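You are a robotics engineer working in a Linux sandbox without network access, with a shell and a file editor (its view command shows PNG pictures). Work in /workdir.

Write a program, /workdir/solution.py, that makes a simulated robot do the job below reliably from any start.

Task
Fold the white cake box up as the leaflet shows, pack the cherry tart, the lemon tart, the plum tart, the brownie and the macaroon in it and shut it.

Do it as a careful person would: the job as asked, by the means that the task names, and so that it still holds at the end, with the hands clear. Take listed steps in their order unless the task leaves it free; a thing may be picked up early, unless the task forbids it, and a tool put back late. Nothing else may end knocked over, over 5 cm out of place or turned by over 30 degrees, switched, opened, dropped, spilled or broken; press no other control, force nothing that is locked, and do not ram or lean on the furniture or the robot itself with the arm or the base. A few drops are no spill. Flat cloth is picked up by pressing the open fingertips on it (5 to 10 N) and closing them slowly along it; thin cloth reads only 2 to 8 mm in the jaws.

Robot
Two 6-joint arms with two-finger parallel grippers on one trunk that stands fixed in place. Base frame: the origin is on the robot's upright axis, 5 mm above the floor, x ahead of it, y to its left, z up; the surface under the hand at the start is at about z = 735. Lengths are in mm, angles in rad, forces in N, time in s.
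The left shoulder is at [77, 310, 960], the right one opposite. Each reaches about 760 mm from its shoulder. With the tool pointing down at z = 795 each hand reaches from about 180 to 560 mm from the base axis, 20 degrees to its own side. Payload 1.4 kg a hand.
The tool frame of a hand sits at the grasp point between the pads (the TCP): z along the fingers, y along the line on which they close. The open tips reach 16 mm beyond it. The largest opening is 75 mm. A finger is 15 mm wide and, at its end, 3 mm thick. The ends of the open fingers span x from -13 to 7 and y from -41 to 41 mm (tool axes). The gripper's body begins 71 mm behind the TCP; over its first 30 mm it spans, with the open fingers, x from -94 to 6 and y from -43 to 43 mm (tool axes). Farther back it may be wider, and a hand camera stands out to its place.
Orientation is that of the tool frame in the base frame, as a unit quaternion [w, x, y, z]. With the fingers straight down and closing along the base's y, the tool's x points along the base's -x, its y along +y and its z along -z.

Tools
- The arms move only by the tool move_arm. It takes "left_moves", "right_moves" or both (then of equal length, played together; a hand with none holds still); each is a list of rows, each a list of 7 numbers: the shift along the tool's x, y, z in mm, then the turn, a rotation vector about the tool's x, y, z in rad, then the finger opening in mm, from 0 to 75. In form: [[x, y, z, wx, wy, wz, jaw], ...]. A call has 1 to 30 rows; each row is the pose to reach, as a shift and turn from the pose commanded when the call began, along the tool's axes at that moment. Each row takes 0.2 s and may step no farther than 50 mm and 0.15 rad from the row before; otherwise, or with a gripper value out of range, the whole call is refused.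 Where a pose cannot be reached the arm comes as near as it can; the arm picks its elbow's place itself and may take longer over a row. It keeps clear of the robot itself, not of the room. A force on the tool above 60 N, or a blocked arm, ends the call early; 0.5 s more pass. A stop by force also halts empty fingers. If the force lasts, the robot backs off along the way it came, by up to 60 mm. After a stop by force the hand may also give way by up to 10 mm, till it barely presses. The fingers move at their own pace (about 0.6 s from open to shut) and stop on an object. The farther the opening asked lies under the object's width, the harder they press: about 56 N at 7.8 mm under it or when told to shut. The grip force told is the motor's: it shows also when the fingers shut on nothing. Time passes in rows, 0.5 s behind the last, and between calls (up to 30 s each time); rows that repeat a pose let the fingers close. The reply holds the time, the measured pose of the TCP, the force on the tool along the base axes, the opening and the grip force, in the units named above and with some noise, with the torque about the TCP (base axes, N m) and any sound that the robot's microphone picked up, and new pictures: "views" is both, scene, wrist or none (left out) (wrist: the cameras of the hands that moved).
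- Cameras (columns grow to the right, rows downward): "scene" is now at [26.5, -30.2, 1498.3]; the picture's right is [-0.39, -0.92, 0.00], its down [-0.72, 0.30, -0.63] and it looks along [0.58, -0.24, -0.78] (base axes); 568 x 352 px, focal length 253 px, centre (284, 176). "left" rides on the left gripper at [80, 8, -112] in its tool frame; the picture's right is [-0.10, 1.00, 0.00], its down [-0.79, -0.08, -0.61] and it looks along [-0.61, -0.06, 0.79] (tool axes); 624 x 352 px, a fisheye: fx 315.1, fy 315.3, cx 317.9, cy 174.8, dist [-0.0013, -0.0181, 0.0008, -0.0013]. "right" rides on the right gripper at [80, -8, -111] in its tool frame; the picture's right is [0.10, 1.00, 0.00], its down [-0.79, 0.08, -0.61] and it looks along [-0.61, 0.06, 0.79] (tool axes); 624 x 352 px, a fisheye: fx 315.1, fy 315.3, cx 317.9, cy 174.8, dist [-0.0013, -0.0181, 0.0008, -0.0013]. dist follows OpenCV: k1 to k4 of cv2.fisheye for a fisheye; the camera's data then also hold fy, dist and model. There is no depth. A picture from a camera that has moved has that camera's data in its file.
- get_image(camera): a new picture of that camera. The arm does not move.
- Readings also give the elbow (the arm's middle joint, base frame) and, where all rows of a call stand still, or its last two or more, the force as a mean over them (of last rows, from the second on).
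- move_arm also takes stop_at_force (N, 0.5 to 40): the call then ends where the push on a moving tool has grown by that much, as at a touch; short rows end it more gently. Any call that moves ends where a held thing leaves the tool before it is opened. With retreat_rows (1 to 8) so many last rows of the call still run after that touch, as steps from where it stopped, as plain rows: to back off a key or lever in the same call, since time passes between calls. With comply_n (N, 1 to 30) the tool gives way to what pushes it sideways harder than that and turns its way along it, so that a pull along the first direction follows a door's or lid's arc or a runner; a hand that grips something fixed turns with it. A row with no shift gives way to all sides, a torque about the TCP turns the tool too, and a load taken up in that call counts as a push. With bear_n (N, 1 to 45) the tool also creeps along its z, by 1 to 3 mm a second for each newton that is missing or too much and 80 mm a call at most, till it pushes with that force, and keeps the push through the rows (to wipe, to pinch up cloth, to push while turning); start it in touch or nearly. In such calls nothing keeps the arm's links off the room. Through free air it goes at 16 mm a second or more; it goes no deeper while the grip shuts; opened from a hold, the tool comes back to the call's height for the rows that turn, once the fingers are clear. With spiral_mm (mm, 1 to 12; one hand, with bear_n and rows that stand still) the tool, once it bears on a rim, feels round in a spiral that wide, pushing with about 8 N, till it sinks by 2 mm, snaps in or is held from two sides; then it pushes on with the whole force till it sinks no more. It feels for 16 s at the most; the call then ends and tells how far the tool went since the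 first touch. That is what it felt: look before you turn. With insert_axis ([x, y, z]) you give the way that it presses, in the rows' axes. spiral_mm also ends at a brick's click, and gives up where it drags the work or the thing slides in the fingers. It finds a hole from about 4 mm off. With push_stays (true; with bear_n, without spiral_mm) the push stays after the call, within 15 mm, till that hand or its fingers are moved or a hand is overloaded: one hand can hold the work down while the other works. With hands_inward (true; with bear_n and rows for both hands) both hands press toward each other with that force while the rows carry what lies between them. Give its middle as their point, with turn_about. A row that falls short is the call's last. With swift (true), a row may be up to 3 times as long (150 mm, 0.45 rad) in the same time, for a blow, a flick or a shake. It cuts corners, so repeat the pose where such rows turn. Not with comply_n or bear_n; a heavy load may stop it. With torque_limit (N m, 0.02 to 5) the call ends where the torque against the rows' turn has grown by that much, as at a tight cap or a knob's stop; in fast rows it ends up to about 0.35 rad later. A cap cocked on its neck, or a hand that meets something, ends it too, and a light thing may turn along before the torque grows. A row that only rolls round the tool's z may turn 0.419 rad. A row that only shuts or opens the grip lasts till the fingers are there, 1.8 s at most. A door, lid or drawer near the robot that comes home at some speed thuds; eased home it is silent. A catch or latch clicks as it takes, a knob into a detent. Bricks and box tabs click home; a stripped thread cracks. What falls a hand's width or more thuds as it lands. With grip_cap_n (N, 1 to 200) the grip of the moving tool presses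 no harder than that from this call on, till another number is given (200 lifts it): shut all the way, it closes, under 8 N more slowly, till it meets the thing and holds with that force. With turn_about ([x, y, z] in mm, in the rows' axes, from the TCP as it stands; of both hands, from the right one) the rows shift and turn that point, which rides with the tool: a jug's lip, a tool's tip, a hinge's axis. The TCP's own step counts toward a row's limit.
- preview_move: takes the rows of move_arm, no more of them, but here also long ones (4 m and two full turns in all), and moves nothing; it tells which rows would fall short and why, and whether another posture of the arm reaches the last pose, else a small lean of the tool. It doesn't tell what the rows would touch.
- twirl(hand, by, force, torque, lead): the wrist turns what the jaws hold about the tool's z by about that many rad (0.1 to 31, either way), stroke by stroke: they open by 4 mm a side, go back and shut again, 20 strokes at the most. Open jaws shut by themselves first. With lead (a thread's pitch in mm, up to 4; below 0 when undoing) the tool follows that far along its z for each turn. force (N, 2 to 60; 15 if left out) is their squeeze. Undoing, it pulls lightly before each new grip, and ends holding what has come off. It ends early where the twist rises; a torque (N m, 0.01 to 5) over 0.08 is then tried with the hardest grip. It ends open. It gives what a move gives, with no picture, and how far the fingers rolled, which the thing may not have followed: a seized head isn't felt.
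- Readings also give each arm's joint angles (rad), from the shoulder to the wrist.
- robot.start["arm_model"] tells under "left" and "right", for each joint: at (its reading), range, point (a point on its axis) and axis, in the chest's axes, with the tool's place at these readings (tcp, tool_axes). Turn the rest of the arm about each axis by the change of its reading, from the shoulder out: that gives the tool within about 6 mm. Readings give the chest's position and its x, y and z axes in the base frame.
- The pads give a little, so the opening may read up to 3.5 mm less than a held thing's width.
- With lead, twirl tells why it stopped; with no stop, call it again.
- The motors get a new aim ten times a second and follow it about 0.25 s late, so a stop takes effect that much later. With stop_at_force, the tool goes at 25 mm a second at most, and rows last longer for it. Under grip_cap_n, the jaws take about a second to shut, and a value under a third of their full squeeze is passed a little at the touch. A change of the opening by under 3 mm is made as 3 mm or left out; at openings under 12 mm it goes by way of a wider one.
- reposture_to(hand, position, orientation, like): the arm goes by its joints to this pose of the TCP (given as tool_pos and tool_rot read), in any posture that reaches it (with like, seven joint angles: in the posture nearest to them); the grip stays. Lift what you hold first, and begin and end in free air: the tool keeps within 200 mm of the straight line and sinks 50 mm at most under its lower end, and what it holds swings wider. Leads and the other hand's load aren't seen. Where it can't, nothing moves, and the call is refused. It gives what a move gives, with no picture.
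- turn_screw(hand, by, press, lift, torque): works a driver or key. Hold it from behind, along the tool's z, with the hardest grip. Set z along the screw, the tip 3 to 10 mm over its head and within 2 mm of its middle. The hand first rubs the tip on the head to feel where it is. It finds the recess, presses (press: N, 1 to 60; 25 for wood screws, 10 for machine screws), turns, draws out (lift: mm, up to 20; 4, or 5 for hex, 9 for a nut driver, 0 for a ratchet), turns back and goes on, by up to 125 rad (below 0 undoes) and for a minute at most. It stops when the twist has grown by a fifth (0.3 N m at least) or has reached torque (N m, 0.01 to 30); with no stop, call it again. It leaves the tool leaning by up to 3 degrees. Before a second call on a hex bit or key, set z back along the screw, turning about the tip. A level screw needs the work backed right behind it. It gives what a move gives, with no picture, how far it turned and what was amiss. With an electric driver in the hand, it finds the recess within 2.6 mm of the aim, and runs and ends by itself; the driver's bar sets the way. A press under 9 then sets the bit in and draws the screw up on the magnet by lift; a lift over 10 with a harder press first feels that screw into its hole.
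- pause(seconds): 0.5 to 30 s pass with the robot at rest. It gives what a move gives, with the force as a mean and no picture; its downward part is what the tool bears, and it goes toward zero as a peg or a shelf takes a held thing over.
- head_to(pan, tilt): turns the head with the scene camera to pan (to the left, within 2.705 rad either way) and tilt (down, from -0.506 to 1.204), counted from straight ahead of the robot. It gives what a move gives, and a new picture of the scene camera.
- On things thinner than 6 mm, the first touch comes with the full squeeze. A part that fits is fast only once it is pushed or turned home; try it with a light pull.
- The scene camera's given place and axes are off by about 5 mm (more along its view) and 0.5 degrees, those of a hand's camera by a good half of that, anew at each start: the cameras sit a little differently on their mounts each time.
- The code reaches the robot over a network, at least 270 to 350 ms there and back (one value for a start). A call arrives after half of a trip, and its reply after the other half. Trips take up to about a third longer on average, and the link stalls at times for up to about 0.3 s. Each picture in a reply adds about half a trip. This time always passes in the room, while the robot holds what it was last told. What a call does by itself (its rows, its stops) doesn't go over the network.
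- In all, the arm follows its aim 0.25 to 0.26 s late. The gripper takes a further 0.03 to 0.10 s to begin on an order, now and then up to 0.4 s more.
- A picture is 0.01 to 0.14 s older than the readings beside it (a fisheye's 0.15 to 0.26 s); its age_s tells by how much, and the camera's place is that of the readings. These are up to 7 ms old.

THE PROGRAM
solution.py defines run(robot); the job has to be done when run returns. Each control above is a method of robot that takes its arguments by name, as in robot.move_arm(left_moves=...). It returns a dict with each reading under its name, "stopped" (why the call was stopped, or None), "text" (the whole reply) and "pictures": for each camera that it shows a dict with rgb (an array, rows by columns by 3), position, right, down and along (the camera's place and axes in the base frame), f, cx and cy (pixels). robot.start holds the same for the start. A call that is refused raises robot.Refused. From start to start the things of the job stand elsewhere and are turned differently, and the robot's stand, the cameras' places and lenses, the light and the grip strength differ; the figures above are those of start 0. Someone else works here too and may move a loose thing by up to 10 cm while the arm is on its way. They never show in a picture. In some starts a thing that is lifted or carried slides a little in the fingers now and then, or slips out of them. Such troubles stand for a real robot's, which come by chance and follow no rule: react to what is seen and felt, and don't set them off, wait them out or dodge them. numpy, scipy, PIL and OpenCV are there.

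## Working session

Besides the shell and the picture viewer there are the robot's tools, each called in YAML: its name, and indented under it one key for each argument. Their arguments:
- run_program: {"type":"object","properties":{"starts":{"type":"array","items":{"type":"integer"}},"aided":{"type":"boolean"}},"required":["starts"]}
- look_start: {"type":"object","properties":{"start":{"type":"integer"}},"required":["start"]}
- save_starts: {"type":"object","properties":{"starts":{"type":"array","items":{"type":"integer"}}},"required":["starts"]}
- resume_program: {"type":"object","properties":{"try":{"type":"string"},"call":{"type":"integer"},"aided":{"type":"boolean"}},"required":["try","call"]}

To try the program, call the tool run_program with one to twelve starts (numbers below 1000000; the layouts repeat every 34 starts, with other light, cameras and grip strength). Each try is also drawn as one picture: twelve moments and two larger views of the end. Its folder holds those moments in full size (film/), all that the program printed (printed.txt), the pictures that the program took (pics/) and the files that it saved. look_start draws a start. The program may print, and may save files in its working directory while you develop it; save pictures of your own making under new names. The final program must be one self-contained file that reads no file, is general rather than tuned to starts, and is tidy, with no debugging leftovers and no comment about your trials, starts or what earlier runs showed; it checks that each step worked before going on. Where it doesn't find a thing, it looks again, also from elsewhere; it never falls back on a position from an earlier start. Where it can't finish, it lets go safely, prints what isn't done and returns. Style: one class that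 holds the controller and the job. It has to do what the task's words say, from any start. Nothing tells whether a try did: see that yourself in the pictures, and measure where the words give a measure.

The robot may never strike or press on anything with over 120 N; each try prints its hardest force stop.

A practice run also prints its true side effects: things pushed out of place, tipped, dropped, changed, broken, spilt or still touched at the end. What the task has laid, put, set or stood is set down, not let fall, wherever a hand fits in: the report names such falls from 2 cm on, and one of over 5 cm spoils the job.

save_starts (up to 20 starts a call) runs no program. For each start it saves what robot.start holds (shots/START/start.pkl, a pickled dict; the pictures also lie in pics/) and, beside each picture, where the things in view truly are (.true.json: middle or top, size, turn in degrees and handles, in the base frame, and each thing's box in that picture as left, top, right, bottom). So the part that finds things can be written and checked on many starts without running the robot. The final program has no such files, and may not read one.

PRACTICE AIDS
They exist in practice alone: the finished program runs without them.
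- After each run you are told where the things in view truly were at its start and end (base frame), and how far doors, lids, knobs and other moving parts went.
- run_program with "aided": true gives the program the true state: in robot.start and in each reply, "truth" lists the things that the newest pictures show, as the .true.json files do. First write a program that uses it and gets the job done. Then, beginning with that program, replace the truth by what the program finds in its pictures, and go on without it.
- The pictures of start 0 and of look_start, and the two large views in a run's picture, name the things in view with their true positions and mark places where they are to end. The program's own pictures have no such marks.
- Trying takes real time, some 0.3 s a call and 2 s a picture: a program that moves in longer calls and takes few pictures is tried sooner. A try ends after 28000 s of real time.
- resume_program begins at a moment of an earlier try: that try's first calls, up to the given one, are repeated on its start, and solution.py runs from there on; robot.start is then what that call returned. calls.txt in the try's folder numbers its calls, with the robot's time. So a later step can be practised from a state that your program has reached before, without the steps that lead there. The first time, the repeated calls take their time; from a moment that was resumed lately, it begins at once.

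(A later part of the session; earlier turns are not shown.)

```bash
cd /workdir; python3 - <<'P'
import re
p='dev/p4_fold.py'; s=open(p).read()
s=s.replace("""            above, _, roll = self.roll_ways(roller)
            return min(least, self.room(roller.hand, [above, *roll[::5]], points, held), self.upright(roller)[0])""","""            above, level, roll = self.roll_ways(roller)
            return min(least, self.room(roller.hand, [above, *level[:2], *roll[::5]], points, held), self.upright(roller)[0])""")
open(p,'w').write(s)
P
dev/mk.sh; cat dev/fake.py; time W=400 dev/fk.sh 18 14 3 7 19 23; grep -h "ROLL" /tmp/fk_{18,14,3,7,19,23}.txt
```

```text
"""kinematic stand-in for the robot, to catch slips in the code before a real try"""
import sys,pickle,copy; sys.path.insert(0,'/workdir'); sys.path.insert(0,'/workdir/dev')
import numpy as np, json, os
import solution as S
import glob
def scene_reply(n):
    f=f'/workdir/shots/{n%34}/parked.pkl'
    if not os.path.exists(f):
        for g in sorted(glob.glob('/workdir/runs/0[5-9]*/log.pkl')+glob.glob('/workdir/runs/[1-9]*/log.pkl')):
            if int(g.split('start')[1].split('/')[0])%34==n%34:
                r=[r for k,r,e in pickle.load(open(g,'rb')) if k=='head_to']
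                if r: pickle.dump(r[0],open(f,'wb')); break
    return pickle.load(open(f,'rb'))
class FDev(S.Dev):
    def calibrate(s,h): pass
class Fake:
    Dev=FDev
    def head_to(s,**k): return {**s.rep(),'pictures':scene_reply(s.n)['pictures']}
    get_image=head_to
    class Refused(Exception): pass
    fake=True
    def __init__(s,n):
        s.n=n; n%=34; s.cap={}
        s.start=pickle.load(open(f'/workdir/shots/{n}/start.pkl','rb'))
        s.start['truth']=[t for c in('scene','left','right') for t in json.load(open(f'/workdir/shots/{n}/pics/000_{c}.true.json'))['things']]
        s.r={k:v for k,v in s.start.items() if k!='pictures'}; s.k=S.CakeBoxPacker(s); s.T={h:s.k.forward(h,s.k.aim[h])[0] for h in S.HANDS}; s.a=dict(s.k.aim); s.r['t']=0.
        if hasattr(S,'STATE'):
            import base64,zlib; st=pickle.loads(zlib.decompress(base64.b64decode(S.STATE))); s.r=dict(st['reading'],text='',stopped=None); s.T={h:s.k.forward(h,st['aim'][h])[0] for h in S.HANDS}; s.a=dict(st['aim'])
    def rep(s): return {**s.r,'pictures':{}}
    def move_arm(s,views=None,**kw):
        for h in S.HANDS:
            rows=kw.get(h+'_moves')
            if not rows: continue
            s.cap[h]=kw.get('grip_cap_n',s.cap.get(h))
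            assert len(rows)<=30; prev=np.eye(4); n=len(rows)
            for r in rows:
                M=S.pose(S.rotation(r[3:6]),r[:3]); g=S.gap(prev,M); prev=M
                assert np.linalg.norm(g[:3])<=50 and np.linalg.norm(g[3:])<=.15,g
                assert 0<=r[6]<=75
                S.SPAN+=[[-.06],[.06]]; q=s.k.solve(h,s.T[h]@M); S.SPAN-=[[-.06],[.06]]
                assert q is not None; s.a[h]=np.clip(s.a[h],q-S.JOINT_LAG,q+S.JOINT_LAG)
            s.T[h]=s.T[h]@M; s.r[h+'_joint angles']=np.insert(s.a[h],2,0).tolist(); s.r[h+'_tool_pos']=s.k.forward(h,s.a[h])[0][:3,3].tolist(); s.r[h+'_gripper_width']=max(r[6],40*(s.cap[h]==2.5)); s.r[h+'_grasp_force']=2*(r[6]<41)
        s.r['t']+=n*.2+.9
        return s.rep()
    def __getattr__(s,n): return lambda **k: s.rep()
if __name__=='__main__':
    os.chdir('/tmp')
    for a in sys.argv[1:]:
        f=Fake(int(a)); s=S.run(f); print('== start',a); print('\n'.join(l for l in s.lines if not any(w in l for w in os.environ.get('HIDE','  bend').split(','))))
== 18:  22 SLIDE [ 332.5 -170. 189.8] -> [ 400. -200. 177.]; 74 SLIDE [ 400. -200. 177.] -> [ 355. -125. 185.];110 SLIDE [ 355. -125. 185.] -> [ 385. -175. 185.];166 SLIDE [ 385. -175. 185.] -> [ 370. -200. 185.];309 END t 1009 cpu 103;
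== 14:  74 SLIDE [ 393.3 -280.4 165.6] -> [ 340. -225. 185.];112 SLIDE [ 340. -225. 185.] -> [ 400. -300. 153.];146 SLIDE [ 400. -300. 153.] -> [ 355. -250. 185.];232 SLIDE [ 355. -250. 185.] -> [ 400. -125. 185.];317 END t 1013 cpu 75;
== 3:  63 SLIDE [ 355.2 -300.5 202.2] -> [ 400. -225. 185.];110 SLIDE [ 400. -225. 185.] -> [ 400. -275. 145.];144 SLIDE [ 400.9 -273.4 148.6] -> [ 385. -150. 209.];230 SLIDE [ 385. -150. 209.] -> [ 415. -125. 177.];316 END t 1011 cpu 53;
== 7:  6 BOARD [658.8 37.7] -> [658.8 37.7]; 48 SLIDE [ 468.2 -308.7 159.5] -> [ 415. -125. 185.];207 SLIDE [ 415. -125. 185.] -> [ 415. -175. 193.];223 SLIDE [ 415. -175. 193.] -> [ 430. -100. 185.];312 END t 1014 cpu 41;
== 19:  43 SLIDE [ 480.9 -250.1 157.9] -> [ 415. -175. 193.];106 SLIDE [ 415. -175. 193.] -> [ 490. -250. 169.];162 SLIDE [ 490. -250. 169.] -> [ 415. -100. 185.];209 SLIDE [ 415. -100. 185.] -> [ 445. -150. 201.];226 SLIDE [ 445. -150. 201.] -> [ 415. -100. 185.];310 END t 1015 cpu 59;
== 23:  23 SLIDE [ 482.3 -277. 166. ] -> [ 415. -275. 185.];113 SLIDE [ 415. -275. 185.] -> [ 460. -250. 161.];146 SLIDE [ 460. -250. 161.] -> [ 430. -125. 177.];216 SLIDE [ 430. -125. 177.] -> [ 445. -150. 201.];233 SLIDE [ 445. -150. 201.] -> [ 445. -125. 185.];319 END t 1043 cpu 48;
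114 ROLL THE INNER WALL OVER AND LOCK ITS TABS (r+1/-50/8 l+1/45/0) room 5 cpu 69
116 ROLL THE INNER WALL OVER AND LOCK ITS TABS (r+1/50/12 l+1/-45/24) room 7 cpu 55
114 ROLL THE INNER WALL OVER AND LOCK ITS TABS (r+1/50/12 l+1/-45/24) room 14 cpu 16
113 ROLL THE INNER WALL OVER AND LOCK ITS TABS (r+1/-50/12 l+1/45/0) room 11 cpu 1
110 ROLL THE INNER WALL OVER AND LOCK ITS TABS (r+1/50/12 l+1/-45/24) room 14 cpu 19
117 ROLL THE INNER WALL OVER AND LOCK ITS TABS (r+1/50/12 l+1/-45/24) room 14 cpu 17
real	3m14.090s
user	6m19.667s
sys	0m0.922s
```

```bash
cd /workdir; cat dev/map.py; cat dev/t_roll2.py; grep -n "ROLL\|SLIDE" runs/135_start18/notes.txt runs/135_start48/notes.txt; rm -f /tmp/*.png; python3 dev/map.py 135_18:130 135_48:137; ls /tmp/*.png
```

```text
"""map.py RUN:call ...: free/table map with the box"""
import sys; sys.path.insert(0,'/workdir/dev')
from ov import *
import cv2
ims=[]
for a in sys.argv[1:]:
    run,n=a.split(':'); L=load(runs(run.replace('_','_start'))[0]); s,r,e=at(L,int(n))
    im=np.zeros(s.free.shape+(3,),np.uint8); im[s.table>0]=(60,90,60); im[s.free<=0]=(60,60,200); im[s.board]=(40,120,200)
    im=cv2.resize(im,None,fx=2,fy=2,interpolation=0)
    for p in S.cells(s.box_points()): cv2.circle(im,tuple((p*2).astype(int).tolist()),1,(255,255,255),-1)
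    for k,v in s.scenery.items():
        for p in S.cells(v): cv2.circle(im,tuple((p*2).astype(int).tolist()),1,(255,255,0),-1)
    for h in S.HANDS: cv2.circle(im,tuple((S.cells(S.SHOULDER[h])*2).astype(int).tolist()),5,(0,255,255),-1)
    im=np.ascontiguousarray(im[::-1,::-1]); cv2.putText(im,a,(5,20),0,.6,(0,255,255)); ims.append(im)
cv2.imwrite('/tmp/a.png',np.hstack(ims))
import sys; sys.path.insert(0,'/workdir/dev')
from ov import *
import glob
for d in sorted(glob.glob('/workdir/runs/0[6-9]*/log.pkl')):
    if 'bend front' not in open(d.replace('log.pkl','notes.txt')).read(): continue
    L=load(d[14:-8])
    for name,r,e in L:
        if e and e.get('tag','').endswith('roll_down') and 'see' in e:
            n=e['n']; nx=[e['n'] for _,_,e in L if e and e.get('tag','').endswith('roll_down') and n<e['n']<n+4 and 'right_moves' in e['args']]
            if not nx: continue
            s,_,_=at(L,n); F=S.inverse(s.crease('front')); t,_,_=at(L,nx[0]-1)
            def tip(s,h,pick): 
                j=s.reading[h+'_gripper_width']/2+1.2; return pick(S.apply(F@s.tool(h),S.TIP+[[0,j,0],[0,-j,0]]),key=lambda p:p[1])
            def true(s):
                b=s.truth['white cake box']; return S.pose(S.about(S.UP,b['yaw']),b['centre'])
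            a=tip(s,'right',min); b=tip(t,'right',min); l=tip(t,'left',max)
            M=F@true(t)@S.inverse(true(s))@S.inverse(F)
            print(d[14:-8].replace('start',''),n,'holder',(b-a)[:2].round(),'true',(S.apply(M,a)-a)[:2].round(),'| roller out',l[1].round(),'true',(S.apply(M,l)-l)[1].round(),flush=True)
runs/135_start18/notes.txt:17: 32 SLIDE [ 307.3 -180.5  189.9] -> [ 400. -225.  177.]
runs/135_start18/notes.txt:42: 86 SLIDE [ 387.4 -220.8  177.2] -> [ 355. -125.  177.]
runs/135_start18/notes.txt:67:123 SLIDE [ 358.  -120.5  176.4] -> [ 385. -125.  185.]
runs/135_start18/notes.txt:70:127 ROLL THE INNER WALL OVER AND LOCK ITS TABS (r+1/-50/8 l+1/45/0) room 5 cpu 65
runs/135_start18/notes.txt:88:151 SLIDE [ 377.8 -132.4  183. ] -> [ 355. -250.  185.]
runs/135_start18/notes.txt:117:211 SLIDE [ 352.9 -249.9  183.1] -> [400. -75. 185.]
runs/135_start48/notes.txt:40: 59 SLIDE [ 358.3 -281.8  161.3] -> [ 370. -250.  177.]
runs/135_start48/notes.txt:84:130 SLIDE [ 371.8 -250.7  175.3] -> [ 385. -200.  153.]
runs/135_start48/notes.txt:88:134 ROLL THE INNER WALL OVER AND LOCK ITS TABS (r+1/50/12 l+1/-45/24) room 11 cpu 15
runs/135_start48/notes.txt:110:158 SLIDE [ 385.5 -203.5  152.7] -> [ 355. -300.  185.]
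runs/135_start48/notes.txt:124:178 SLIDE [ 352.2 -297.7  186. ] -> [ 400. -125.  169.]
runs/135_start48/notes.txt:144:212 SLIDE [ 396.3 -128.7  167.2] -> [ 355. -250.  185.]
runs/135_start48/notes.txt:152:228 SLIDE [ 355.1 -252.   185.1] -> [ 415. -125.  177.]
/tmp/a.png
```

View /tmp/a.png

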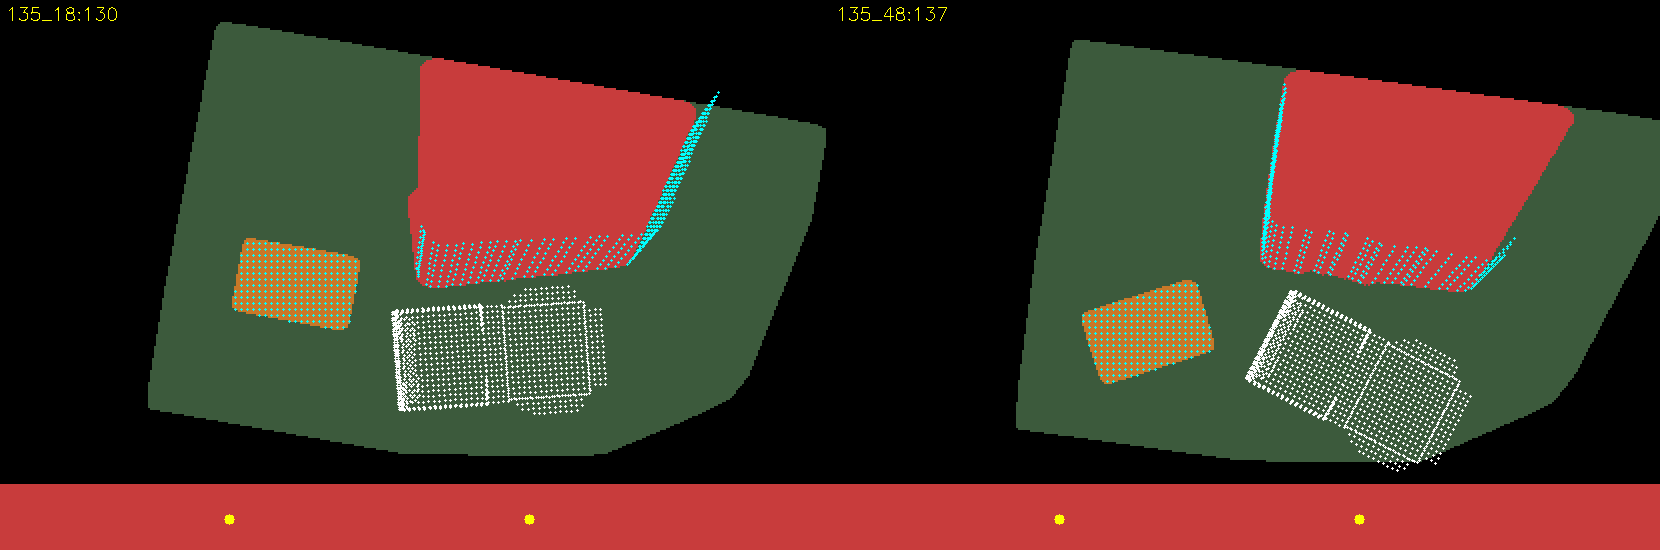

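```bash
cd /workdir; cat dev/nt.sh; grep -n -A22 "CREASE THE TOP" runs/135_start26/notes.txt | cut -c1-170; echo; head -60 runs/135_start50/notes.txt | cut -c1-170
```

```text
#!/bin/bash
# compact notes: nt.sh RUN_START [from] [to]
r=${1%_*}; n=${1#*_}
sed -E 's/ ?ERR top [0-9\/]+ ERR inner [0-9\/]+//; s/ ?ERR box\[[^]]*\] -?[0-9.]+ t0//; s/  +/ /g; s/\[ /[/g' /workdir/runs/${r}_start$n/notes.txt | grep -vE '^ ?[0-9]+ see 0\.(7[2-9]|[89][0-9]) *$' | awk -v a=${2:-0} -v b=${3:-9999} '$1>=a && $1<=b' | cut -c1-${W:-170}
56: 96 CREASE THE TOP OF THE FRONT WALL r+1/0/0 room 25 cpu 0
57- 97   see 0.85   ERR box[ 1.  -7.3 -2.1] -0.7 t0
58-103   level -3.0 P24 10,9,8,5,2
59-105   bend top plan 52 lift 52 7.3
60-106   see 0.84 top=11   ERR box[ 1.  -8.  -2.2] -0.8 t0 ERR top 11/1 ERR inner 0/13
61-107   bend top plan 60 jaw 51 w 54 g 9.4
62-108   see 0.82 top=25   ERR box[ 1.  -7.  -2.2] -0.7 t0 ERR top 25/4 ERR inner 0/26
63-109   bend top plan 80 jaw 44 w 43 g 0.0
64-110   see 0.77 top=42   ERR box[ 0.2 -6.7 -2.3] -0.6 t0 ERR top 42/4 ERR inner 0/41
65-112   bend top plan 135 jaw 24 w 26 g 0.1
66-113   see 0.70 top=69   ERR box[-0.1 -7.6 -2.4] -1.7 t0 ERR top 69/5 ERR inner 0/71
67-113 FOLD THE FRONT WALL UP r+1/0/0 room 52 cpu 0
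68-114   bend front plan 41 jaw 41 w 55 g 11.9
69-115   see 0.78 front=12   ERR box[-0.9 -6.1 -2.4] -1.6 t0 ERR top 69/6 ERR inner 0/71
70-116   bend front plan 62 jaw 44 w 57 g 10.2
71-117   see 0.73 front=21   ERR box[ 0.3 -6.  -2.5] -1.7 t0 ERR top 69/5 ERR inner 0/71
72-118   bend front plan 81 jaw 52 w 55 g 8.5
73-119   see 0.73 front=24   ERR box[ 0.5 -6.7 -2.6] -1.6 t0 ERR top 69/6 ERR inner 0/71
74-120   bend front plan 84 jaw 51 w 50 g 0.1
75-121   see 0.66 front=45   ERR box[-0.2 -7.2 -2.7] -0.7 t0 ERR top 69/5 ERR inner 0/71
76-121 ROLL THE INNER WALL OVER AND LOCK ITS TABS (r+1/-50/12 l+1/45/0) room 11 cpu 1
77-122   see 0.69   ERR box[ 0.7 -6.5 -2.6] -0.8 t0 ERR top 70/5 ERR inner 0/71
78-124   bend front plan 84 jaw 58 w 58 g 0.0

  3   tips right True [ 1.9 -0.8  0.1]
  3   see 0.97 moved [-4.6 -0.8  0.2]  ERR box[-4.  -2.3 -6. ] 0.2 t0
  4   see 0.98   ERR box[-2.9 -3.8 -4.5] 0.3 t0
  6   tips left True [ 0.1  1.7 -2.9]
  6   see 0.99 moved [ 5.4 -4.6 -0.6]  ERR box[ 2.5 -8.4  1.2] -0.3 t0
  7   see 0.98   ERR box[ 4.6 -8.2  2.1] -0.8 t0
  9   see 0.99   ERR box[ 2.6 -9.   1.8] -0.6 t0
 11   see 0.98 moved [-5.3  4.4 -0.2]  ERR box[ 0.9 -8.4  1.4] -0.8 t0
 11 DRAG [499.6 -30.2 181.2] -> [ 475.9 -141.4  181.2]
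 11 FOLD ONE SIDE UP (sideR r+1/50/22) room 6 cpu 10
 12   see 0.98   ERR box[-0.2 -6.4  1. ] -1.1 t0
 19   level -2.3 P30 11,11,9,10,5,-3
 20   bend sideR plan 29 lift 47 0.0
 20   drift 16
 21   see 0.99 sideR=0   ERR box[-0.6 -6.1  0.6] -1.3 t0
 28   level -2.3 P30 10,9,10,9,6,-4
 29   bend sideR plan 29 lift 49 0.0
 29   drift 17
 30   see 0.97 sideR=0   ERR box[-0.2 -6.   0.4] -1.5 t0
 37   level -2.3 P30 11,9,9,9,7,-5
 38   bend sideR plan 29 lift 47 0.1
 38   drift 19
 39   see 0.96 sideR=1   ERR box[-0.7 -6.7  0.1] -0.7 t0
 46   level -2.3 P30 9,9,9,8,5,-4
 47   bend sideR plan 30 lift 47 0.1
 47   drift 19
 48   see 0.98 sideR=1   ERR box[-0.1 -6.5 -0. ] -0.9 t0
 55   level -2.3 P30 10,10,9,9,5,-5
 56   bend sideR plan 30 lift 48 0.1
 56   drift 19
 57   see 0.97 sideR=1   ERR box[-0.4 -6.4 -0.2] -1.1 t0
 57 FAIL a flap springs back too far ['<lambda>:2059', 'fold_flap:1201']
 59   see 0.98 sideR=0 sideL=-0   ERR box[-0.2 -6.2 -0.2] -0.9 t0
 60   see 0.98 sideR=2 sideL=0   ERR box[-1.2 -7.5 -1. ] -0.9 t0
 61   see 0.98   ERR box[-1.  -7.3 -1.5] -1.2 t0
 62   see 0.99   ERR box[-1.1 -7.3 -1.5] -1.2 t0
 62 DRAG [ 472.8 -139.5  180.1] -> [ 498.9 -140.3  179.8]
 62 FAIL the arms do not reach ['make_room:2184', 'make_room:1674']
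 64   see 0.98 sideR=0 sideL=-0   ERR box[-0.9 -7.  -1.5] -1.1 t0
 65   see 0.96 sideR=2 sideL=-0   ERR box[ 1.8 -8.7 -2.1] -1.7 t0
 67   see 0.96   ERR box[-0.6 -9.3 -2.5] -1.5 t0
 68   see 0.97   ERR box[-1.3 -9.3 -2.2] -1.7 t0
 68 DRAG [ 501.8 -141.7  179.3] -> [ 476.7 -143.3  179.3]
 68 FOLD ONE SIDE UP (sideR r+1/50/22) room 8 cpu 1
 69   see 0.97   ERR box[-1.5 -8.9 -2.3] -1.7 t0
 75   level -3.0 P30 11,10,10,10,3
 76   bend sideR plan 31 lift 50 0.1
 76   drift 20
 77   see 0.98 sideR=1   ERR box[-1.3 -8.6 -2.3] -1.9 t0
 83   level -3.0 P30 11,10,9,6,3
 84   bend sideR plan 30 lift 50 0.0
 84   drift 21
 85   see 0.97 sideR=1   ERR box[-0.5 -9.2 -2.4] -1.1 t0
 91   level -3.0 P30 11,11,9,10,2
 92   bend sideR plan 30 lift 47 0.1
 92   drift 20
 93   see 0.97 sideR=1   ERR box[-0.5 -8.2 -2.4] -1.1 t0
100   level -2.3 P30 10,10,10,10,6,-4
101   bend sideR plan 30 lift 50 0.1
101   drift 20
```

```bash
cd /workdir; cat dev/ov.py | head -40; cat dev/rl.py; sed -n 78,130p runs/135_start26/notes.txt | cut -c1-200
```

```text
"""ov.py cols scale run:cam:call ... : pictures with the filter's overlay (state after the call's look); cam in capitals: no overlay"""
import sys; sys.path.insert(0,'/workdir/dev')
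from logs import *
import solution as S
class R: pass
def at(L,n,after=True):
    rb=R(); rb.start=L[0][1]; st=S.__dict__.pop('STATE',None); s=S.Dev(rb); by={e['n']:(r,e) for _,r,e in L if e}
    s.__dict__.update(copy.deepcopy(by[n+1][1]['pre'])); s.goal={h:S.Way(*g) for h,g in s.goal.items()}; r,e=by[n]
    if not after: s.x,s.P,_,s.mount=copy.deepcopy(e['see'])
    s.log=[('',r,{})]
    return s,r,e
if __name__=='__main__':
    ims=[];lab=[];C={}; k=float(sys.argv[2])
    for a in sys.argv[3:]:
        run,c,ns=a.split(':'); run=runs(run.replace('_','_start'))[0]; L=C.setdefault(run,None) or load(run); C[run]=L
        for n in map(int,ns.split(',')):
            s,r,e=at(L,n)
            for cc,p in r['pictures'].items():
                if cc[0] in c.lower():
                    im=s.overlay(cc,p) if cc[0] in c else cv2.resize(p['rgb'],None,fx=2,fy=2,interpolation=cv2.INTER_CUBIC)
                    if cc=='scene':
                        u,v=(2*S.project(p,S.apply(S.inverse(s.camera(cc,p)),S.apply(s.box(),[0,30,0])))).astype(int); u=np.clip(u,240,896); v=np.clip(v,135,569); im=im[v-135:v+135,u-240:u+240]
                    ims.append(cv2.resize(im,(int(624*k),int(352*k)),interpolation=cv2.INTER_AREA)); lab.append(f'{run[9:]} {cc[0]}{n}')
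    sheet(ims,int(sys.argv[1]),'/tmp/a.png',1,lab)
import sys,glob,re
for d in sorted(glob.glob('/workdir/runs/'+sys.argv[1]+'_start*')):
    try: L=open(d+'/notes.txt').read().split('\n')
    except: continue
    sides={}; 
    for i,l in enumerate(L):
        m=re.search(r'bend (side.) plan (\d+) jaw (\d+) w (\d+) g ([\d.]+)',l)
        if m and int(m[2])>150:
            nx=[x for x in L[i+1:i+4] if m[1]+'=' in x]
            if nx:
                e=re.search('ERR '+m[1]+r' \d+/(\d+)',nx[0]); sides.setdefault(m[1],[]).append(re.search(m[1]+r'=(\d+)',nx[0])[1]+(f'({e[1]})' if e else '')+f'w{m[4]}g{float(m[5]):.0f}')
        if 'ROLL THE' in l and sides:
            R=[x for x in L[i:i+14] if '] -' in x and ' F [' in x][:3]
            if len(R)==3: print(d.split('/')[-1].replace('start',''),' '.join('>'.join(v) for k,v in sorted(sides.items(),reverse=True)),'|',re.search(r'g [\d.]+ (\[.*?\])',R[0])[1].replace(' ','').replace("'",''),'w',re.search(r' w ([\d.]+)',R[2])[1])
            break
124   bend front plan 84 jaw 58 w 58 g 0.0
126   see 0.65 top=76   ERR box[  1.  -10.2  -2.8] -0.3 t0 ERR front 81/88 ERR top 76/5 ERR inner 0/71
127 [[-44, 40], [1, -2]] -44 F [ 0.  5. 17.] w 59.0 g 0.0 [87, 8, 94, 89, 89, 78, 82] [457.0, -120.0, 739.0] 0 tab -46.6/42.8
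128 [[-44, 40], [1, -2]] -43 F [ 0.  7. 17.] w 59.0 g 0.1 [54, 11, 99, 82, 83, 79, 82] [459.0, -126.0, 739.0] 0 tab -73.6/52.5
129 [[-32, 3], [7, -10]] -18 F [-0.  8. 31.] w 38.7 g 33.8 [60, 4, 108, 89, 83, 81, 82] [459.0, -126.0, 739.0] 0 tab -69.3/49.5
130 [[-44, 40], [2, -2]] -42 F [ 0.  9. 22.] w 60.5 g 0.1 [56, 8, 104, 82, 83, 81, 82] [459.0, -125.0, 739.0] 0 tab -71.7/50.4
131 [[-32, 3], [6, -10]] -18 F [-1.  5. 32.] w 38.2 g 34.9 [58, 5, 112, 85, 86, 86, 86] [459.0, -128.0, 739.0] 0 tab -69.6/45.4
132 [[-45, 40], [1, -2]] -43 F [ 0.  8. 20.] w 60.5 g 0.0 [54, 8, 109, 84, 84, 85, 86] [459.0, -127.0, 739.0] 0 tab -72.8/47.3
133 !! stopped in row 17 (right hand): the held thing left the tool; the commanded roll_down
134 [[-33, 3], [6, -10]] -18 F [ 3.  4. 33.] w 38.2 g 35.2 [56, 7, 116, 87, 87, 89, 89] [458.0, -131.0, 739.0] 0 tab -71.0/42.9
135 [[-45, 39], [1, -3]] -43 F [-0.  7. 20.] w 59.4 g 0.0 [52, 9, 113, 86, 86, 88, 88] [458.0, -130.0, 739.0] 0 tab -73.6/44.5
136 FAIL the inner wall jams on the ears ['double_wall:1432', 'roll_down:1363']
143   see 0.78 front=47 inner=-3 moved [  4.5 -12.4  -1.3]  ERR box[ 0.8 -8.1 -2.8] -1.5 t0 ERR fearR 93/82
144   see 0.77 front=44 inner=3   ERR box[ 0.4 -8.1 -2.6] -1.6 t0 ERR front 44/50 ERR top 77/5 ERR inner 3/71 ERR sideR 79/84 ERR fearR 88/82
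144 ROLL THE INNER WALL OVER AND LOCK ITS TABS (r+1/-50/12 l+1/45/0) room 11 cpu 1
145   see 0.81   ERR box[ 2.  -6.6 -2.6] -1.9 t0 ERR front 41/50 ERR top 79/5 ERR inner 5/71
147   bend front plan 84 jaw 56 w 57 g 0.1
148   see 0.70 top=71 moved [-1.6 -3.1  0.6]  ERR box[  0.4 -10.6  -2.8] -0.3 t0 ERR front 82/88 ERR top 71/5 ERR inner 6/71
149 [[-44, 40], [1, -2]] -43 F [-0.  9. 20.] w 59.0 g 0.1 [87, 8, 94, 89, 89, 82, 85] [461.0, -136.0, 739.0] 0 tab -46.7/43.0
150 [[-44, 40], [1, -2]] -43 F [-1. 10. 21.] w 58.9 g 0.1 [48, 11, 104, 80, 83, 82, 85] [466.0, -143.0, 739.0] 0 tab -77.4/49.9
151 [[-33, 3], [6, -10]] -18 F [ 1.  5. 32.] w 39.2 g 35.1 [52, 9, 113, 86, 86, 88, 88] [466.0, -147.0, 739.0] 0 tab -73.7/44.4
152 [[-45, 40], [1, -2]] -43 F [-0.  8. 20.] w 59.6 g 0.0 [48, 8, 111, 83, 84, 86, 86] [466.0, -145.0, 739.0] 0 tab -77.1/47.1
153 [[-33, 3], [6, -10]] -18 F [-0.  5. 31.] w 39.4 g 35.7 [51, 9, 115, 92, 92, 90, 90] [466.0, -148.0, 739.0] 0 tab -74.2/43.0
154 [[-46, 40], [0, -2]] -43 F [-0.  7. 19.] w 59.6 g 0.0 [48, 8, 112, 84, 84, 87, 87] [466.0, -146.0, 739.0] 0 tab -76.6/46.1
155 [[-34, 3], [6, -10]] -18 F [ 3.  4. 32.] w 39.1 g 35.2 [52, 9, 115, 96, 96, 90, 90] [466.0, -148.0, 739.0] 0 tab -73.7/42.9
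156 [[-45, 40], [0, -2]] -43 F [-1.  9. 20.] w 59.6 g 0.0 [49, 8, 113, 86, 86, 88, 88] [466.0, -146.0, 739.0] 0 tab -75.9/45.0
157 FAIL the inner wall jams on the ears ['double_wall:1432', 'roll_down:1363']
162   see 0.79 front=44 inner=5 moved [  5.2 -11.7  -1.9]  ERR box[ 1.1 -9.1 -2.8] -1.5 t0 ERR fearR 93/82
163   see 0.81 front=45 inner=1   ERR box[  1.9 -10.6  -3. ] -1.7 t0 ERR top 68/5 ERR inner 1/71 ERR fearR 92/82 ERR fearL 93/84
163 ROLL THE INNER WALL OVER AND LOCK ITS TABS (r+1/-50/22 l+1/45/12) room 5 cpu 1
165   see 0.58   ERR box[ 0.2 -7.9 -2.5] -1.7 t0 ERR top 72/5 ERR inner 3/71 ERR fearL 96/84
167   bend front plan 84 jaw 59 w 58 g 0.0
169   see 0.72 top=73   ERR box[  0.8 -10.5  -2.6] -1.2 t0 ERR front 82/88 ERR top 73/5 ERR inner 3/71
170 [[-43, 40], [3, -1]] -42 F [-0.  9. 23.] w 59.2 g 0.1 [87, 8, 93, 89, 89, 82, 85] [466.0, -149.0, 739.0] 0 tab -46.5/43.1
171 [[-43, 40], [3, -1]] -42 F [ 1. 10. 23.] w 59.0 g 0.0 [52, 12, 103, 82, 83, 82, 85] [468.0, -154.0, 739.0] 0 tab -74.7/49.9
172 [[-31, 4], [8, -9]] -18 F [ 1.  5. 32.] w 39.1 g 34.8 [55, 8, 115, 87, 87, 90, 90] [467.0, -160.0, 740.0] 1 tab -71.8/43.0
173 [[-48, 42], [-3, -2]] -44 F [-0.  5. 16.] w 60.1 g 0.0 [51, 9, 113, 86, 86, 88, 88] [467.0, -159.0, 739.0] 0 tab -74.6/44.7
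174 [[-37, 4], [3, -9]] -19 F [-0.  7. 31.] w 39.1 g 35.0 [58, 6, 117, 115, 110, 91, 91] [466.0, -163.0, 739.0] 0 tab -69.3/41.8
175 [[-47, 42], [-3, -2]] -44 F [-2.  4. 15.] w 60.1 g 0.0 [52, 9, 115, 87, 87, 90, 90] [466.0, -163.0, 739.0] 0 tab -73.7/43.3
176 [[-35, 4], [3, -9]] -19 F [-1. 12. 31.] w 38.3 g 32.8 [57, 5, 118, 109, 108, 91, 91] [466.0, -164.0, 739.0] 0 tab -70.3/42.0
177 [[-47, 41], [-2, -2]] -44 F [-0.  5. 17.] w 60.1 g 0.1 [51, 9, 114, 87, 87, 90, 90] [466.0, -164.0, 739.0] 0 tab -74.1/43.5
178 FAIL the inner wall jams on the ears ['double_wall:1432', 'roll_down:1363']
183   see 0.78 front=46 inner=2 moved [ -0.4 -15.3  -3.3]  ERR box[ 0.  -9.5 -2.6] -1.5 t0 ERR fearR 93/82
184   see 0.78 front=46 inner=2   ERR box[ 0.1 -9.7 -2.6] -1.6 t0 ERR top 73/5 ERR inner 2/71
184 SLIDE [ 467.1 -173.7  209.4] -> [ 475. -200.  169.]
184   grip (sideR r+1/0/0 0) 17 of 17
185   see 0.77   ERR box[-0.1 -9.8 -2.5] -1.4 t0 ERR top 73/5 ERR inner 2/71
188   see 0.78 moved [1.  3.6 0.6]  ERR box[ 0.  -8.4 -2.4] -1.4 t0 ERR top 72/5 ERR inner 2/71
188 ROLL THE INNER WALL OVER AND LOCK ITS TABS (r+1/50/12 l+1/-45/24) room 13 cpu 24
189   see 0.81   ERR box[ 0.8 -9.  -2.6] -1.7 t0 ERR front 44/49 ERR top 74/5 ERR inner 3/71
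191   bend front plan 84 jaw 58 w 56 g 0.0
192   see 0.77 top=72   ERR box[ 0.1 -9.8 -2.6] -1.3 t0 ERR top 72/5 ERR inner 3/71
193 [[-39, 40], [7, -1]] -42 F [ 1.  9. 22.] w 59.8 g 0.0 [88, 8, 95, 89, 89, 82, 85] [476.0, -188.0, 739.0] 0 tab -46.2/41.0
```

```bash
cd /workdir; cat dev/logs.py; cat > dev/tp.py <<'P'
"""true top/inner after each stroke on the top"""
import sys,glob,pickle; sys.path.insert(0,'/workdir/dev'); sys.path.insert(0,'/workdir')
import numpy as np
for pat in sys.argv[1:]:
  for d in sorted(glob.glob('/workdir/runs/'+pat+'_start*')):
    try: N=open(d+'/notes.txt').read().split('\n')
    except: continue
    ns=[(int(l.split()[0]),l) for l in N if 'bend top' in l]
    if not ns: continue
    L=pickle.load(open(d+'/log.pkl','rb')); by={e['n']:(r,e) for _,r,e in L if e}
    def tr(n):
        t=by[n+1][1]['pre']['truth']; return t
    if not tr(ns[0][0]): continue
    out=[]
    for n,l in ns:
        a,b=tr(n),tr(n+1); r=by[n][0]; h='right' if 'right_moves' in by[n][1]['args'] else 'left'
        out.append(f"{'P' if 'lift' in l else 'B'}g{r[h+'_grasp_force']:.0f} {a['top']['now']:.0f}/{a['inner']['now']:.0f}>{b['top']['now']:.0f}/{b['inner']['now']:.0f}")
    st=[l for l in N if 'CREASE THE TOP' in l][0].split()[8]
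    print(d.split('/')[-1].replace('start',''),st,' | '.join(out),'JAM'*any('jams' in l for l in N),flush=True)
P
python3 dev/tp.py 131 134 135 '12[0-9]'
```

```text
import sys,pickle,glob,copy; sys.path.insert(0,'/workdir'); sys.path.insert(0,'/workdir/dev')
import numpy as np, cv2
from PIL import Image
def load(run): return pickle.load(open(f'/workdir/runs/{run}/log.pkl','rb'))
def runs(pat): return sorted(p.split('/')[-2] for p in glob.glob(f'/workdir/runs/{pat}/log.pkl'))
def sheet(ims,cols,out='/tmp/a.png',k=1,labels=None):
    ims=[cv2.resize(np.ascontiguousarray(i if i.ndim==3 else np.dstack([i]*3)).astype(np.uint8),(int(ims[0].shape[1]*k),int(ims[0].shape[0]*k)),interpolation=cv2.INTER_AREA if k<=1 else cv2.INTER_CUBIC) for i in ims]
    for i,l in zip(ims,labels or []): cv2.putText(i,str(l),(3,14),0,.5,(255,255,0),1)
    while len(ims)%cols: ims.append(ims[0]*0)
    Image.fromarray(np.vstack([np.hstack(ims[i:i+cols]) for i in range(0,len(ims),cols)])).save(out)
131_10 r+1/0/22 Pg6 40/14>16/-1 | Bg7 49/14>21/-1 | Bg9 60/13>27/-0 | Bg8 71/12>30/0 | Bg8 79/11>38/1 | Bg0 123/8>67/1 
131_11 r+1/0/0 Pg10 38/14>14/-1 | Bg5 49/12>21/-1 | Bg10 59/12>27/0 | Bg10 68/10>32/1 | Bg6 77/11>35/1 | Bg0 122/7>67/1 
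131_12 r+1/0/0 Pg7 40/14>15/-1 | Bg10 51/12>22/-1 | Bg7 62/12>28/0 | Bg9 73/12>36/1 | Bg0 122/7>67/1 
131_13 r+1/0/0 Pg8 41/14>15/-1 | Bg6 52/14>22/-1 | Bg7 63/11>30/-0 | Bg8 72/12>34/1 | Bg0 124/7>68/1 
131_15 r+1/0/0 Pg7 35/13>13/-1 | Bg5 48/13>20/-1 | Bg6 57/12>25/-0 | Bg0 74/13>34/1 | Bg0 95/11>46/1 | Bg0 128/8>70/1 
131_19 r+1/0/0 Pg10 39/14>15/-1 | Bg10 50/12>22/-1 | Bg6 60/13>27/-1 | Bg8 69/12>33/1 | Bg6 77/10>38/1 | Bg0 125/7>68/1 
131_3 r+1/0/0 Pg7 39/14>14/-1 | Bg10 51/13>22/-0 | Bg11 64/12>30/0 | Bg9 75/11>31/-0 | Bg1 86/12>41/1 | Bg0 125/7>68/1 
131_33 r+1/0/0 Pg8 39/14>14/-1 | Bg10 45/13>18/-1 | Bg7 53/13>23/-1 | Bg8 60/12>27/-0 | Bg6 68/10>32/0 | Bg0 85/12>37/1 | Bg0 116/8>64/1 
131_34 r+1/0/0 Pg6 38/14>14/-1 | Bg8 50/14>22/-0 | Bg8 63/12>29/0 | Bg1 79/12>35/0 | Bg0 94/11>40/0 | Bg0 126/8>70/1 JAM
131_36 r+1/0/0 Pg4 38/14>14/-1 | Bg8 48/12>21/-1 | Bg8 58/12>26/-0 | Bg7 66/11>31/0 | Bg0 85/12>36/0 | Bg0 125/7>69/1 
131_41 r+1/0/0 Pg10 39/14>14/-1 | Bg8 50/13>21/-1 | Bg7 60/12>27/-0 | Bg0 82/12>39/1 | Bg0 125/8>69/1 
131_8 r+1/0/0 Pg0 2/-1>2/-1 | Pg6 38/14>14/-1 | Bg7 47/13>19/-1 | Bg7 55/12>25/-1 | Bg0 70/12>33/1 | Bg0 93/11>42/0 | Bg0 124/8>68/1 
134_17 r+1/0/0 Pg8 42/14>16/-1 | Bg8 56/13>25/-0 | Bg8 69/12>27/-0 | Bg8 71/10>30/-0 | Bg8 74/10>33/0 | Bg6 81/10>38/0 | Bg0 122/7>67/1 
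134_18 r+1/0/0 Pg7 40/14>15/-1 | Bg9 51/13>22/-1 | Bg9 60/12>27/-0 | Bg8 69/11>33/1 | Bg0 96/11>46/1 | Bg0 123/8>68/1 
134_20 r+1/0/0 Pg0 0/-0>0/-0 | Pg0 1/-1>1/-1 | Pg0 12/-1>12/-1 | Bg5 45/13>18/-1 | Bg5 53/12>23/-0 | Bg0 71/13>34/1 | Bg0 122/7>68/1 
134_21 r+1/0/0 Pg10 39/14>15/-1 | Bg9 50/12>21/-1 | Bg10 60/13>27/-0 | Bg5 71/12>31/0 | Bg8 76/11>33/0 | Bg0 90/12>43/1 | Bg0 130/7>71/1 
134_22 r+1/0/0 Pg7 40/14>15/-1 | Bg10 53/14>23/-0 | Bg8 64/12>29/0 | Bg5 75/11>36/1 | Bg0 129/7>71/1 
134_24 r+1/0/0 Pg5 41/14>16/-1 | Bg6 52/14>22/-1 | Bg10 62/12>28/0 | Bg7 75/12>35/1 | Bg0 124/7>68/1 
134_25 r+1/0/12 Pg9 40/14>15/-1 | Bg8 49/12>21/-1 | Bg9 59/13>27/-0 | Bg8 71/12>34/1 | Bg0 90/11>37/-0 | Bg0 126/7>69/1 
134_26 r+1/0/0 Pg10 39/14>15/-1 | Bg8 53/14>23/-0 | Bg8 64/12>30/-0 | Bg0 83/12>37/1 | Bg0 125/7>69/1 
134_28 r+1/0/12 Pg8 37/17>14/2 | Bg8 51/16>22/4 | Bg10 63/17>26/4 | Bg6 73/17>30/5 | Bg0 91/16>42/6 | Bg0 120/12>66/6 
134_34 r+1/0/0 Pg7 39/14>14/-1 | Bg9 49/12>21/-1 | Bg6 60/12>28/0 | Bg5 72/12>31/0 | Bg0 84/12>37/1 | Bg0 122/7>67/1 
134_67 r+1/0/0 Pg11 40/14>15/-1 | Bg10 51/12>22/-1 | Bg8 62/12>29/0 | Bg0 82/12>38/1 | Bg0 120/7>66/1 
134_75 r+1/0/0 Pg7 38/14>14/-1 | Bg7 50/13>21/-1 | Bg7 59/12>26/-0 | Bg0 77/12>32/0 | Bg0 90/10>45/1 | Bg0 123/8>68/1 
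135_11 r+1/0/0 Pg10 39/14>14/-1 | Bg5 49/11>22/-0 | Bg10 62/12>28/0 | Bg7 73/12>35/1 | Bg0 124/7>68/1 
135_18 r+1/0/0 Pg10 39/14>15/-1 | Bg10 52/13>22/-0 | Bg9 61/12>28/-0 | Bg8 70/12>33/1 | Bg0 95/12>46/1 | Bg0 128/7>70/1 
135_21 r+1/0/0 Pg10 38/14>14/-1 | Bg11 49/13>20/-1 | Bg10 59/13>27/-0 | Bg9 70/12>31/0 | Bg1 83/12>35/0 | Bg0 91/11>44/1 | Bg0 124/8>68/1 
135_26 r+1/0/0 Pg7 15/36>1/13 | Bg9 12/58>4/26 | Bg0 13/84>4/41 | Bg0 15/129>5/71 JAM
135_28 r+1/0/12 Pg7 40/14>15/-1 | Bg11 53/13>23/-0 | Bg7 65/12>30/0 | Bg8 77/12>32/0 | Bg0 88/12>44/1 | Bg0 122/8>67/1 
135_34 r+1/0/0 Pg8 41/14>16/-1 | Bg9 54/13>24/-0 | Bg7 66/12>31/0 | Bg0 84/12>37/0 | Bg0 124/7>69/1 
135_43 r+1/0/0 Pg0 0/0>0/0 | Pg5 33/13>12/-1 | Bg4 48/13>20/-1 | Bg0 68/13>32/0 | Bg0 92/11>44/1 | Bg0 126/7>70/1 
135_48 r+1/0/0 Pg8 39/14>14/-1 | Bg8 46/14>19/-1 | Bg7 56/13>25/-0 | Bg7 65/12>30/0 | Bg6 77/12>34/0 | Bg0 87/11>43/1 | Bg0 123/7>68/1 
135_57 r+1/0/0 Pg5 38/17>14/2 | Bg5 51/17>22/3 | Bg10 65/17>25/4 | Bg9 72/16>34/6 | Bg0 115/12>63/5 
135_67 r+1/0/0 Pg10 40/14>15/-1 | Bg10 53/14>23/-0 | Bg6 64/12>30/0 | Bg0 81/12>34/-0 | Bg0 92/11>41/0 | Bg0 130/8>72/1 
135_75 r+1/0/0 Pg7 40/14>15/-1 | Bg8 52/12>23/-1 | Bg7 62/12>29/0 | Bg0 82/12>33/-0 | Bg0 96/10>45/0 | Bg0 122/7>68/1 
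120_23 r+1/0/0 Pg6 41/14>16/-1 | Bg11 53/13>23/-1 | Bg8 66/12>30/0 | Bg0 87/12>40/0 | Bg0 125/7>68/1 
120_27 r+1/0/0 Pg7 38/14>14/-1 | Bg8 48/13>20/-1 | Bg7 55/12>25/-0 | Bg0 75/13>35/1 | Bg0 128/7>70/1 
120_29 r+1/0/0 Pg0 5/-1>5/-1 | Pg6 34/14>12/-1 | Bg7 47/13>20/-1 | Bg7 55/12>25/-0 | Bg0 79/12>35/0 | Bg0 93/10>46/1 | Bg0 128/8>71/1 
120_30 r+1/0/0 Pg8 31/14>11/1 | Bg8 47/15>20/1 | Bg6 59/15>27/3 | Bg0 80/15>38/4 | Bg0 123/10>68/4 
120_31 r+1/0/0 Pg6 32/14>11/-1 | Bg8 44/13>18/-1 | Bg7 51/13>22/-1 | Bg6 60/12>27/-0 | Bg0 82/12>35/0 | Bg0 123/7>68/1 
124_14 r+1/0/0 Pg10 41/14>16/-1 | Bg5 54/13>24/-0 | Bg8 64/11>30/0 | Bg7 78/11>32/-0 | Bg7 78/10>35/0 | Bg0 96/11>45/1 | Bg0 122/7>67/1 
124_16 r+1/0/22 Pg10 40/14>15/-1 | Bg9 48/14>20/-1 | Bg9 60/13>27/-0 | Bg8 71/11>34/1 | Bg0 121/7>66/1 
124_19 r+1/0/0 Pg11 40/14>15/-1 | Bg8 51/12>22/-1 | Bg10 63/12>29/0 | Bg6 72/8>36/1 | Bg0 122/7>67/1 
124_3 r+1/0/0 Pg9 42/14>16/-1 | Bg10 57/13>25/-0 | Bg10 69/12>31/0 | Bg5 83/11>36/0 | Bg0 121/7>66/1 
124_32 r+1/0/0 Pg8 41/14>16/-1 | Bg5 48/13>20/-1 | Bg6 58/12>26/-0 | Bg0 78/12>38/1 | Bg0 124/7>69/1 
128_1 r+1/0/0 Pg9 39/14>14/-1 | Bg5 51/13>22/-0 | Bg8 62/12>28/0 | Bg8 72/11>32/1 | Bg0 87/12>42/0 | Bg0 120/8>66/2 
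128_19 r+1/0/0 Pg7 41/14>15/-1 | Bg10 53/13>23/-0 | Bg9 64/12>30/0 | Bg8 73/10>36/1 | Bg0 120/7>66/1 
128_23 r+1/0/0 Pg6 39/14>14/-1 | Bg11 52/13>22/-0 | Bg6 64/12>30/0 | Bg3 82/12>35/0 | Bg0 125/7>69/1 
128_31 r+1/0/12 Pg0 0/-0>0/-0 | Pg5 32/14>11/-1 | Bg6 46/13>19/-1 | Bg5 54/12>24/-1 | Bg5 64/12>29/-0 | Bg0 86/12>35/-0 | Bg0 120/7>66/1 
128_33 r+1/0/0 Pg7 41/14>16/-1 | Bg9 52/14>23/-1 | Bg7 64/12>30/0 | Bg0 84/12>33/-0 | Bg0 93/11>46/1 | Bg0 122/7>67/1 
128_34 r+1/0/0 Pg10 38/14>14/-1 | Bg5 49/14>20/-1 | Bg10 59/12>27/-0 | Bg7 70/12>31/0 | Bg0 87/12>36/0 | Bg0 123/7>68/1 
128_36 r+1/0/0 Pg10 38/14>15/-1 | Bg9 48/13>20/-1 | Bg9 57/12>26/-0 | Bg7 67/12>32/0 | Bg0 86/12>38/1 | Bg0 126/7>70/1 
128_38 r+1/0/12 Pg6 39/14>15/-1 | Bg9 50/13>22/-1 | Bg9 56/12>26/-1 | Bg9 65/12>30/0 | Bg0 85/12>37/0 | Bg0 124/7>68/1 
128_39 r+1/0/0 Pg0 0/-0>0/-0 | Pg0 2/-1>2/-1 | Pg6 39/13>15/-1 | Bg6 50/12>22/-1 | Bg6 60/12>28/0 | Bg0 82/12>38/1 | Bg0 130/7>72/1 
128_40 r+1/0/0 Pg0 0/-0>0/-0 | Pg0 0/-0>0/-0 | Pg0 0/0>0/0 | Pg3 30/14>9/-1 | Bg5 37/12>14/-1 | Bg4 45/12>19/-1 | Bg5 51/12>22/-1 | Bg6 56/12>26/-0 | Bg0 82/12>37/1 | Bg0 128/7>71/1 
128_41 r+1/0/0 Pg7 37/14>14/-1 | Bg8 51/13>22/-1 | Bg7 60/12>28/-0 | Bg8 66/12>31/0 | Bg0 89/11>43/1 | Bg0 129/8>72/1 JAM
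128_9 r+1/0/0 Pg10 40/14>16/-1 | Bg10 51/12>22/-1 | Bg6 63/12>29/0 | Bg0 80/12>34/0 | Bg0 91/10>42/1 | Bg0 123/8>68/1 
```

```bash
cd /workdir; grep -A8 "ROLL THE" runs/135_start21/notes.txt | cut -c1-150; grep -A8 "ROLL THE" runs/134_start26/notes.txt | cut -c1-150;  grep -A5 "CREASE THE" runs/134_start26/notes.txt | cut -c1-150; grep -h -A4 "CREASE THE" runs/134_start28/notes.txt runs/135_start57/notes.txt runs/120_start30/notes.txt runs/135_start21/notes.txt runs/135_start34/notes.txt| grep -E "level|bend"; rm -f /tmp/*.png; python3 dev/ov.py 3 0.9 135_26:r:106,110,113 134_26:r:97,99,103
```

```text
140 ROLL THE INNER WALL OVER AND LOCK ITS TABS (r+1/-50/12 l+1/45/0) room 11 cpu 0
141   see 0.84   ERR box[ 8.9  8.1 -2.9] 1.0 t0
143   bend front plan 84 jaw 53 w 52 g 0.1
144   see 0.83 top=69   ERR box[ 8.4  8.5 -1.8] 1.1 t0
145 [[-44, 37], [2, -5]] -42 F [-2. 10. 21.] w 59.6 g 0.1 [90, 88, 4, 98, 101, 89, 89] [406.0, -147.0, 732.0] 0 tab -37.7/40.6
146 [[-44, 37], [2, -5]] -42 F [-1. 10. 22.] w 59.8 g 0.1 [85, 94, 4, 91, 93, 89, 89] [406.0, -150.0, 732.0] 0 tab -41.7/40.5
147 [[-19, -6], [6, -14]] -16 F [-1.  6. 31.] w 24.0 g 6.0 [88, 98, 60, 90, 90, 90, 92] [409.0, -146.0, 732.0] 0 tab -63.6/4.0
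148 [[-22, 6], [3, -2]] -17 F [ 4.  0. 11.] w 24.0 g 6.6 [88, 98, 60, 90, 90, 90, 92] [409.0, -146.0, 732.0] 0 tab -63.6/4.0
149 [[-31, 11], [4, 10]] -2 F [-0.  0.  0.] w 32.2 g 1.5 [88, 97, 51, 89, 90, 90, 91] [408.0, -146.0, 732.0] 0 tab -57.3/7.8
129 ROLL THE INNER WALL OVER AND LOCK ITS TABS (r+1/-50/12 l+1/45/0) room 11 cpu 1
130   see 0.77   ERR box[ 0.6 -6.1 -2. ] -0.9 t0
132   bend front plan 84 jaw 53 w 54 g 0.1
133   see 0.74 top=68   ERR box[-1.7 -7.7 -2.6] -0.5 t0
134 [[-44, 39], [1, -3]] -44 F [ 1.  6. 18.] w 59.6 g 0.2 [91, 83, 7, 100, 100, 88, 88] [468.0, -127.0, 739.0] 0 tab -37.3/42.6
135 [[-44, 39], [1, -3]] -44 F [-0.  7. 18.] w 59.2 g 0.2 [90, 85, 6, 100, 100, 88, 88] [469.0, -127.0, 739.0] 0 tab -37.8/42.4
136 [[-20, -4], [5, -11]] -16 F [ 0.  8. 32.] w 23.9 g 11.7 [88, 99, 58, 90, 90, 92, 92] [469.0, -128.0, 739.0] 0 tab -63.3/4.0
137 [[-26, 6], [-1, -2]] -18 F [ 1.  1. 10.] w 23.8 g 10.5 [88, 98, 59, 90, 90, 92, 92] [469.0, -127.0, 739.0] 0 tab -63.5/4.1
138 [[-35, 17], [0, 15]] -3 F [-1.  5. -0.] w 32.0 g 1.1 [88, 96, 47, 90, 90, 91, 91] [468.0, -128.0, 739.0] 0 tab -55.0/9.7
--
152 ROLL THE INNER WALL OVER AND LOCK ITS TABS (r+1/50/12 l+1/-45/24) room 14 cpu 17
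153   see 0.92   ERR box[-0.6 -7.6 -2.3] -1.5 t0 ERR top 88/68 ERR inner 24/48
154   bend front plan 84 jaw 61 w 60 g 0.0
155   see 0.73 top=92   ERR box[-1.7 -8.3 -2.4] -1.4 t0 ERR top 92/65 ERR inner 24/47
156 [[-37, 39], [8, -2]] -41 F [-0. 11. 23.] w 58.7 g 0.1 [84, 65, 47, 89, '-', 86, 86] [477.0, -215.0, 739.0] 0 tab -44.7/34.1
157 [[-37, 39], [9, -2]] -41 F [-2. 12. 24.] w 58.7 g 0.0 [78, 65, 47, 88, '-', 86, 86] [477.0, -215.0, 739.0] 0 tab -48.9/38.9
158 [[-14, -2], [11, -9]] -15 F [ 1.  6. 34.] w 23.9 g 4.2 [88, 84, 79, 89, '-', 89, 89] [475.0, -213.0, 739.0] 0 tab -68.1/3.9
159 [[-18, 10], [7, 2]] -16 F [ 1.  2. 12.] w 23.4 g 1.8 [88, 87, 73, 89, '-', 89, 89] [475.0, -211.0, 739.0] 0 tab -65.5/4.6
160 [[-27, 12], [7, 11]] -2 F [ 2. -1. -1.] w 32.0 g 0.8 [87, 83, 66, 89, '-', 89, 89] [475.0, -211.0, 739.0] 0 tab -58.2/9.6
104 CREASE THE TOP OF THE FRONT WALL r+1/0/0 room 39 cpu 0
105   see 0.86   ERR box[-0.  -5.5 -0.5] -1.2 t0
111   level -3.0 P24 10,9,7,6,3
113   bend top plan 52 lift 58 10.1
114   see 0.85 top=14 moved [-1.3  3.1  0.1]  ERR box[ 0.7 -5.4 -1. ] -1.1 t0
115   bend top plan 64 jaw 50 w 59 g 8.4
 97   level -2.3 P24 10,10,10,9,4,-3
 99   bend top plan 52 lift 60 8.5
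101   bend top plan 65 jaw 49 w 55 g 7.7
111   level -3.7 P24 11,10,11,4
113   bend top plan 52 lift 59 5.1
 88   level -2.3 P24 8,8,8,7,5,-1
 90   bend top plan 52 lift 53 7.7
118   level -2.3 P24 11,10,10,10,7,-1
120   bend top plan 51 lift 60 10.5
106   level -3.0 P24 12,11,10,9,2
108   bend top plan 52 lift 60 8.3
```

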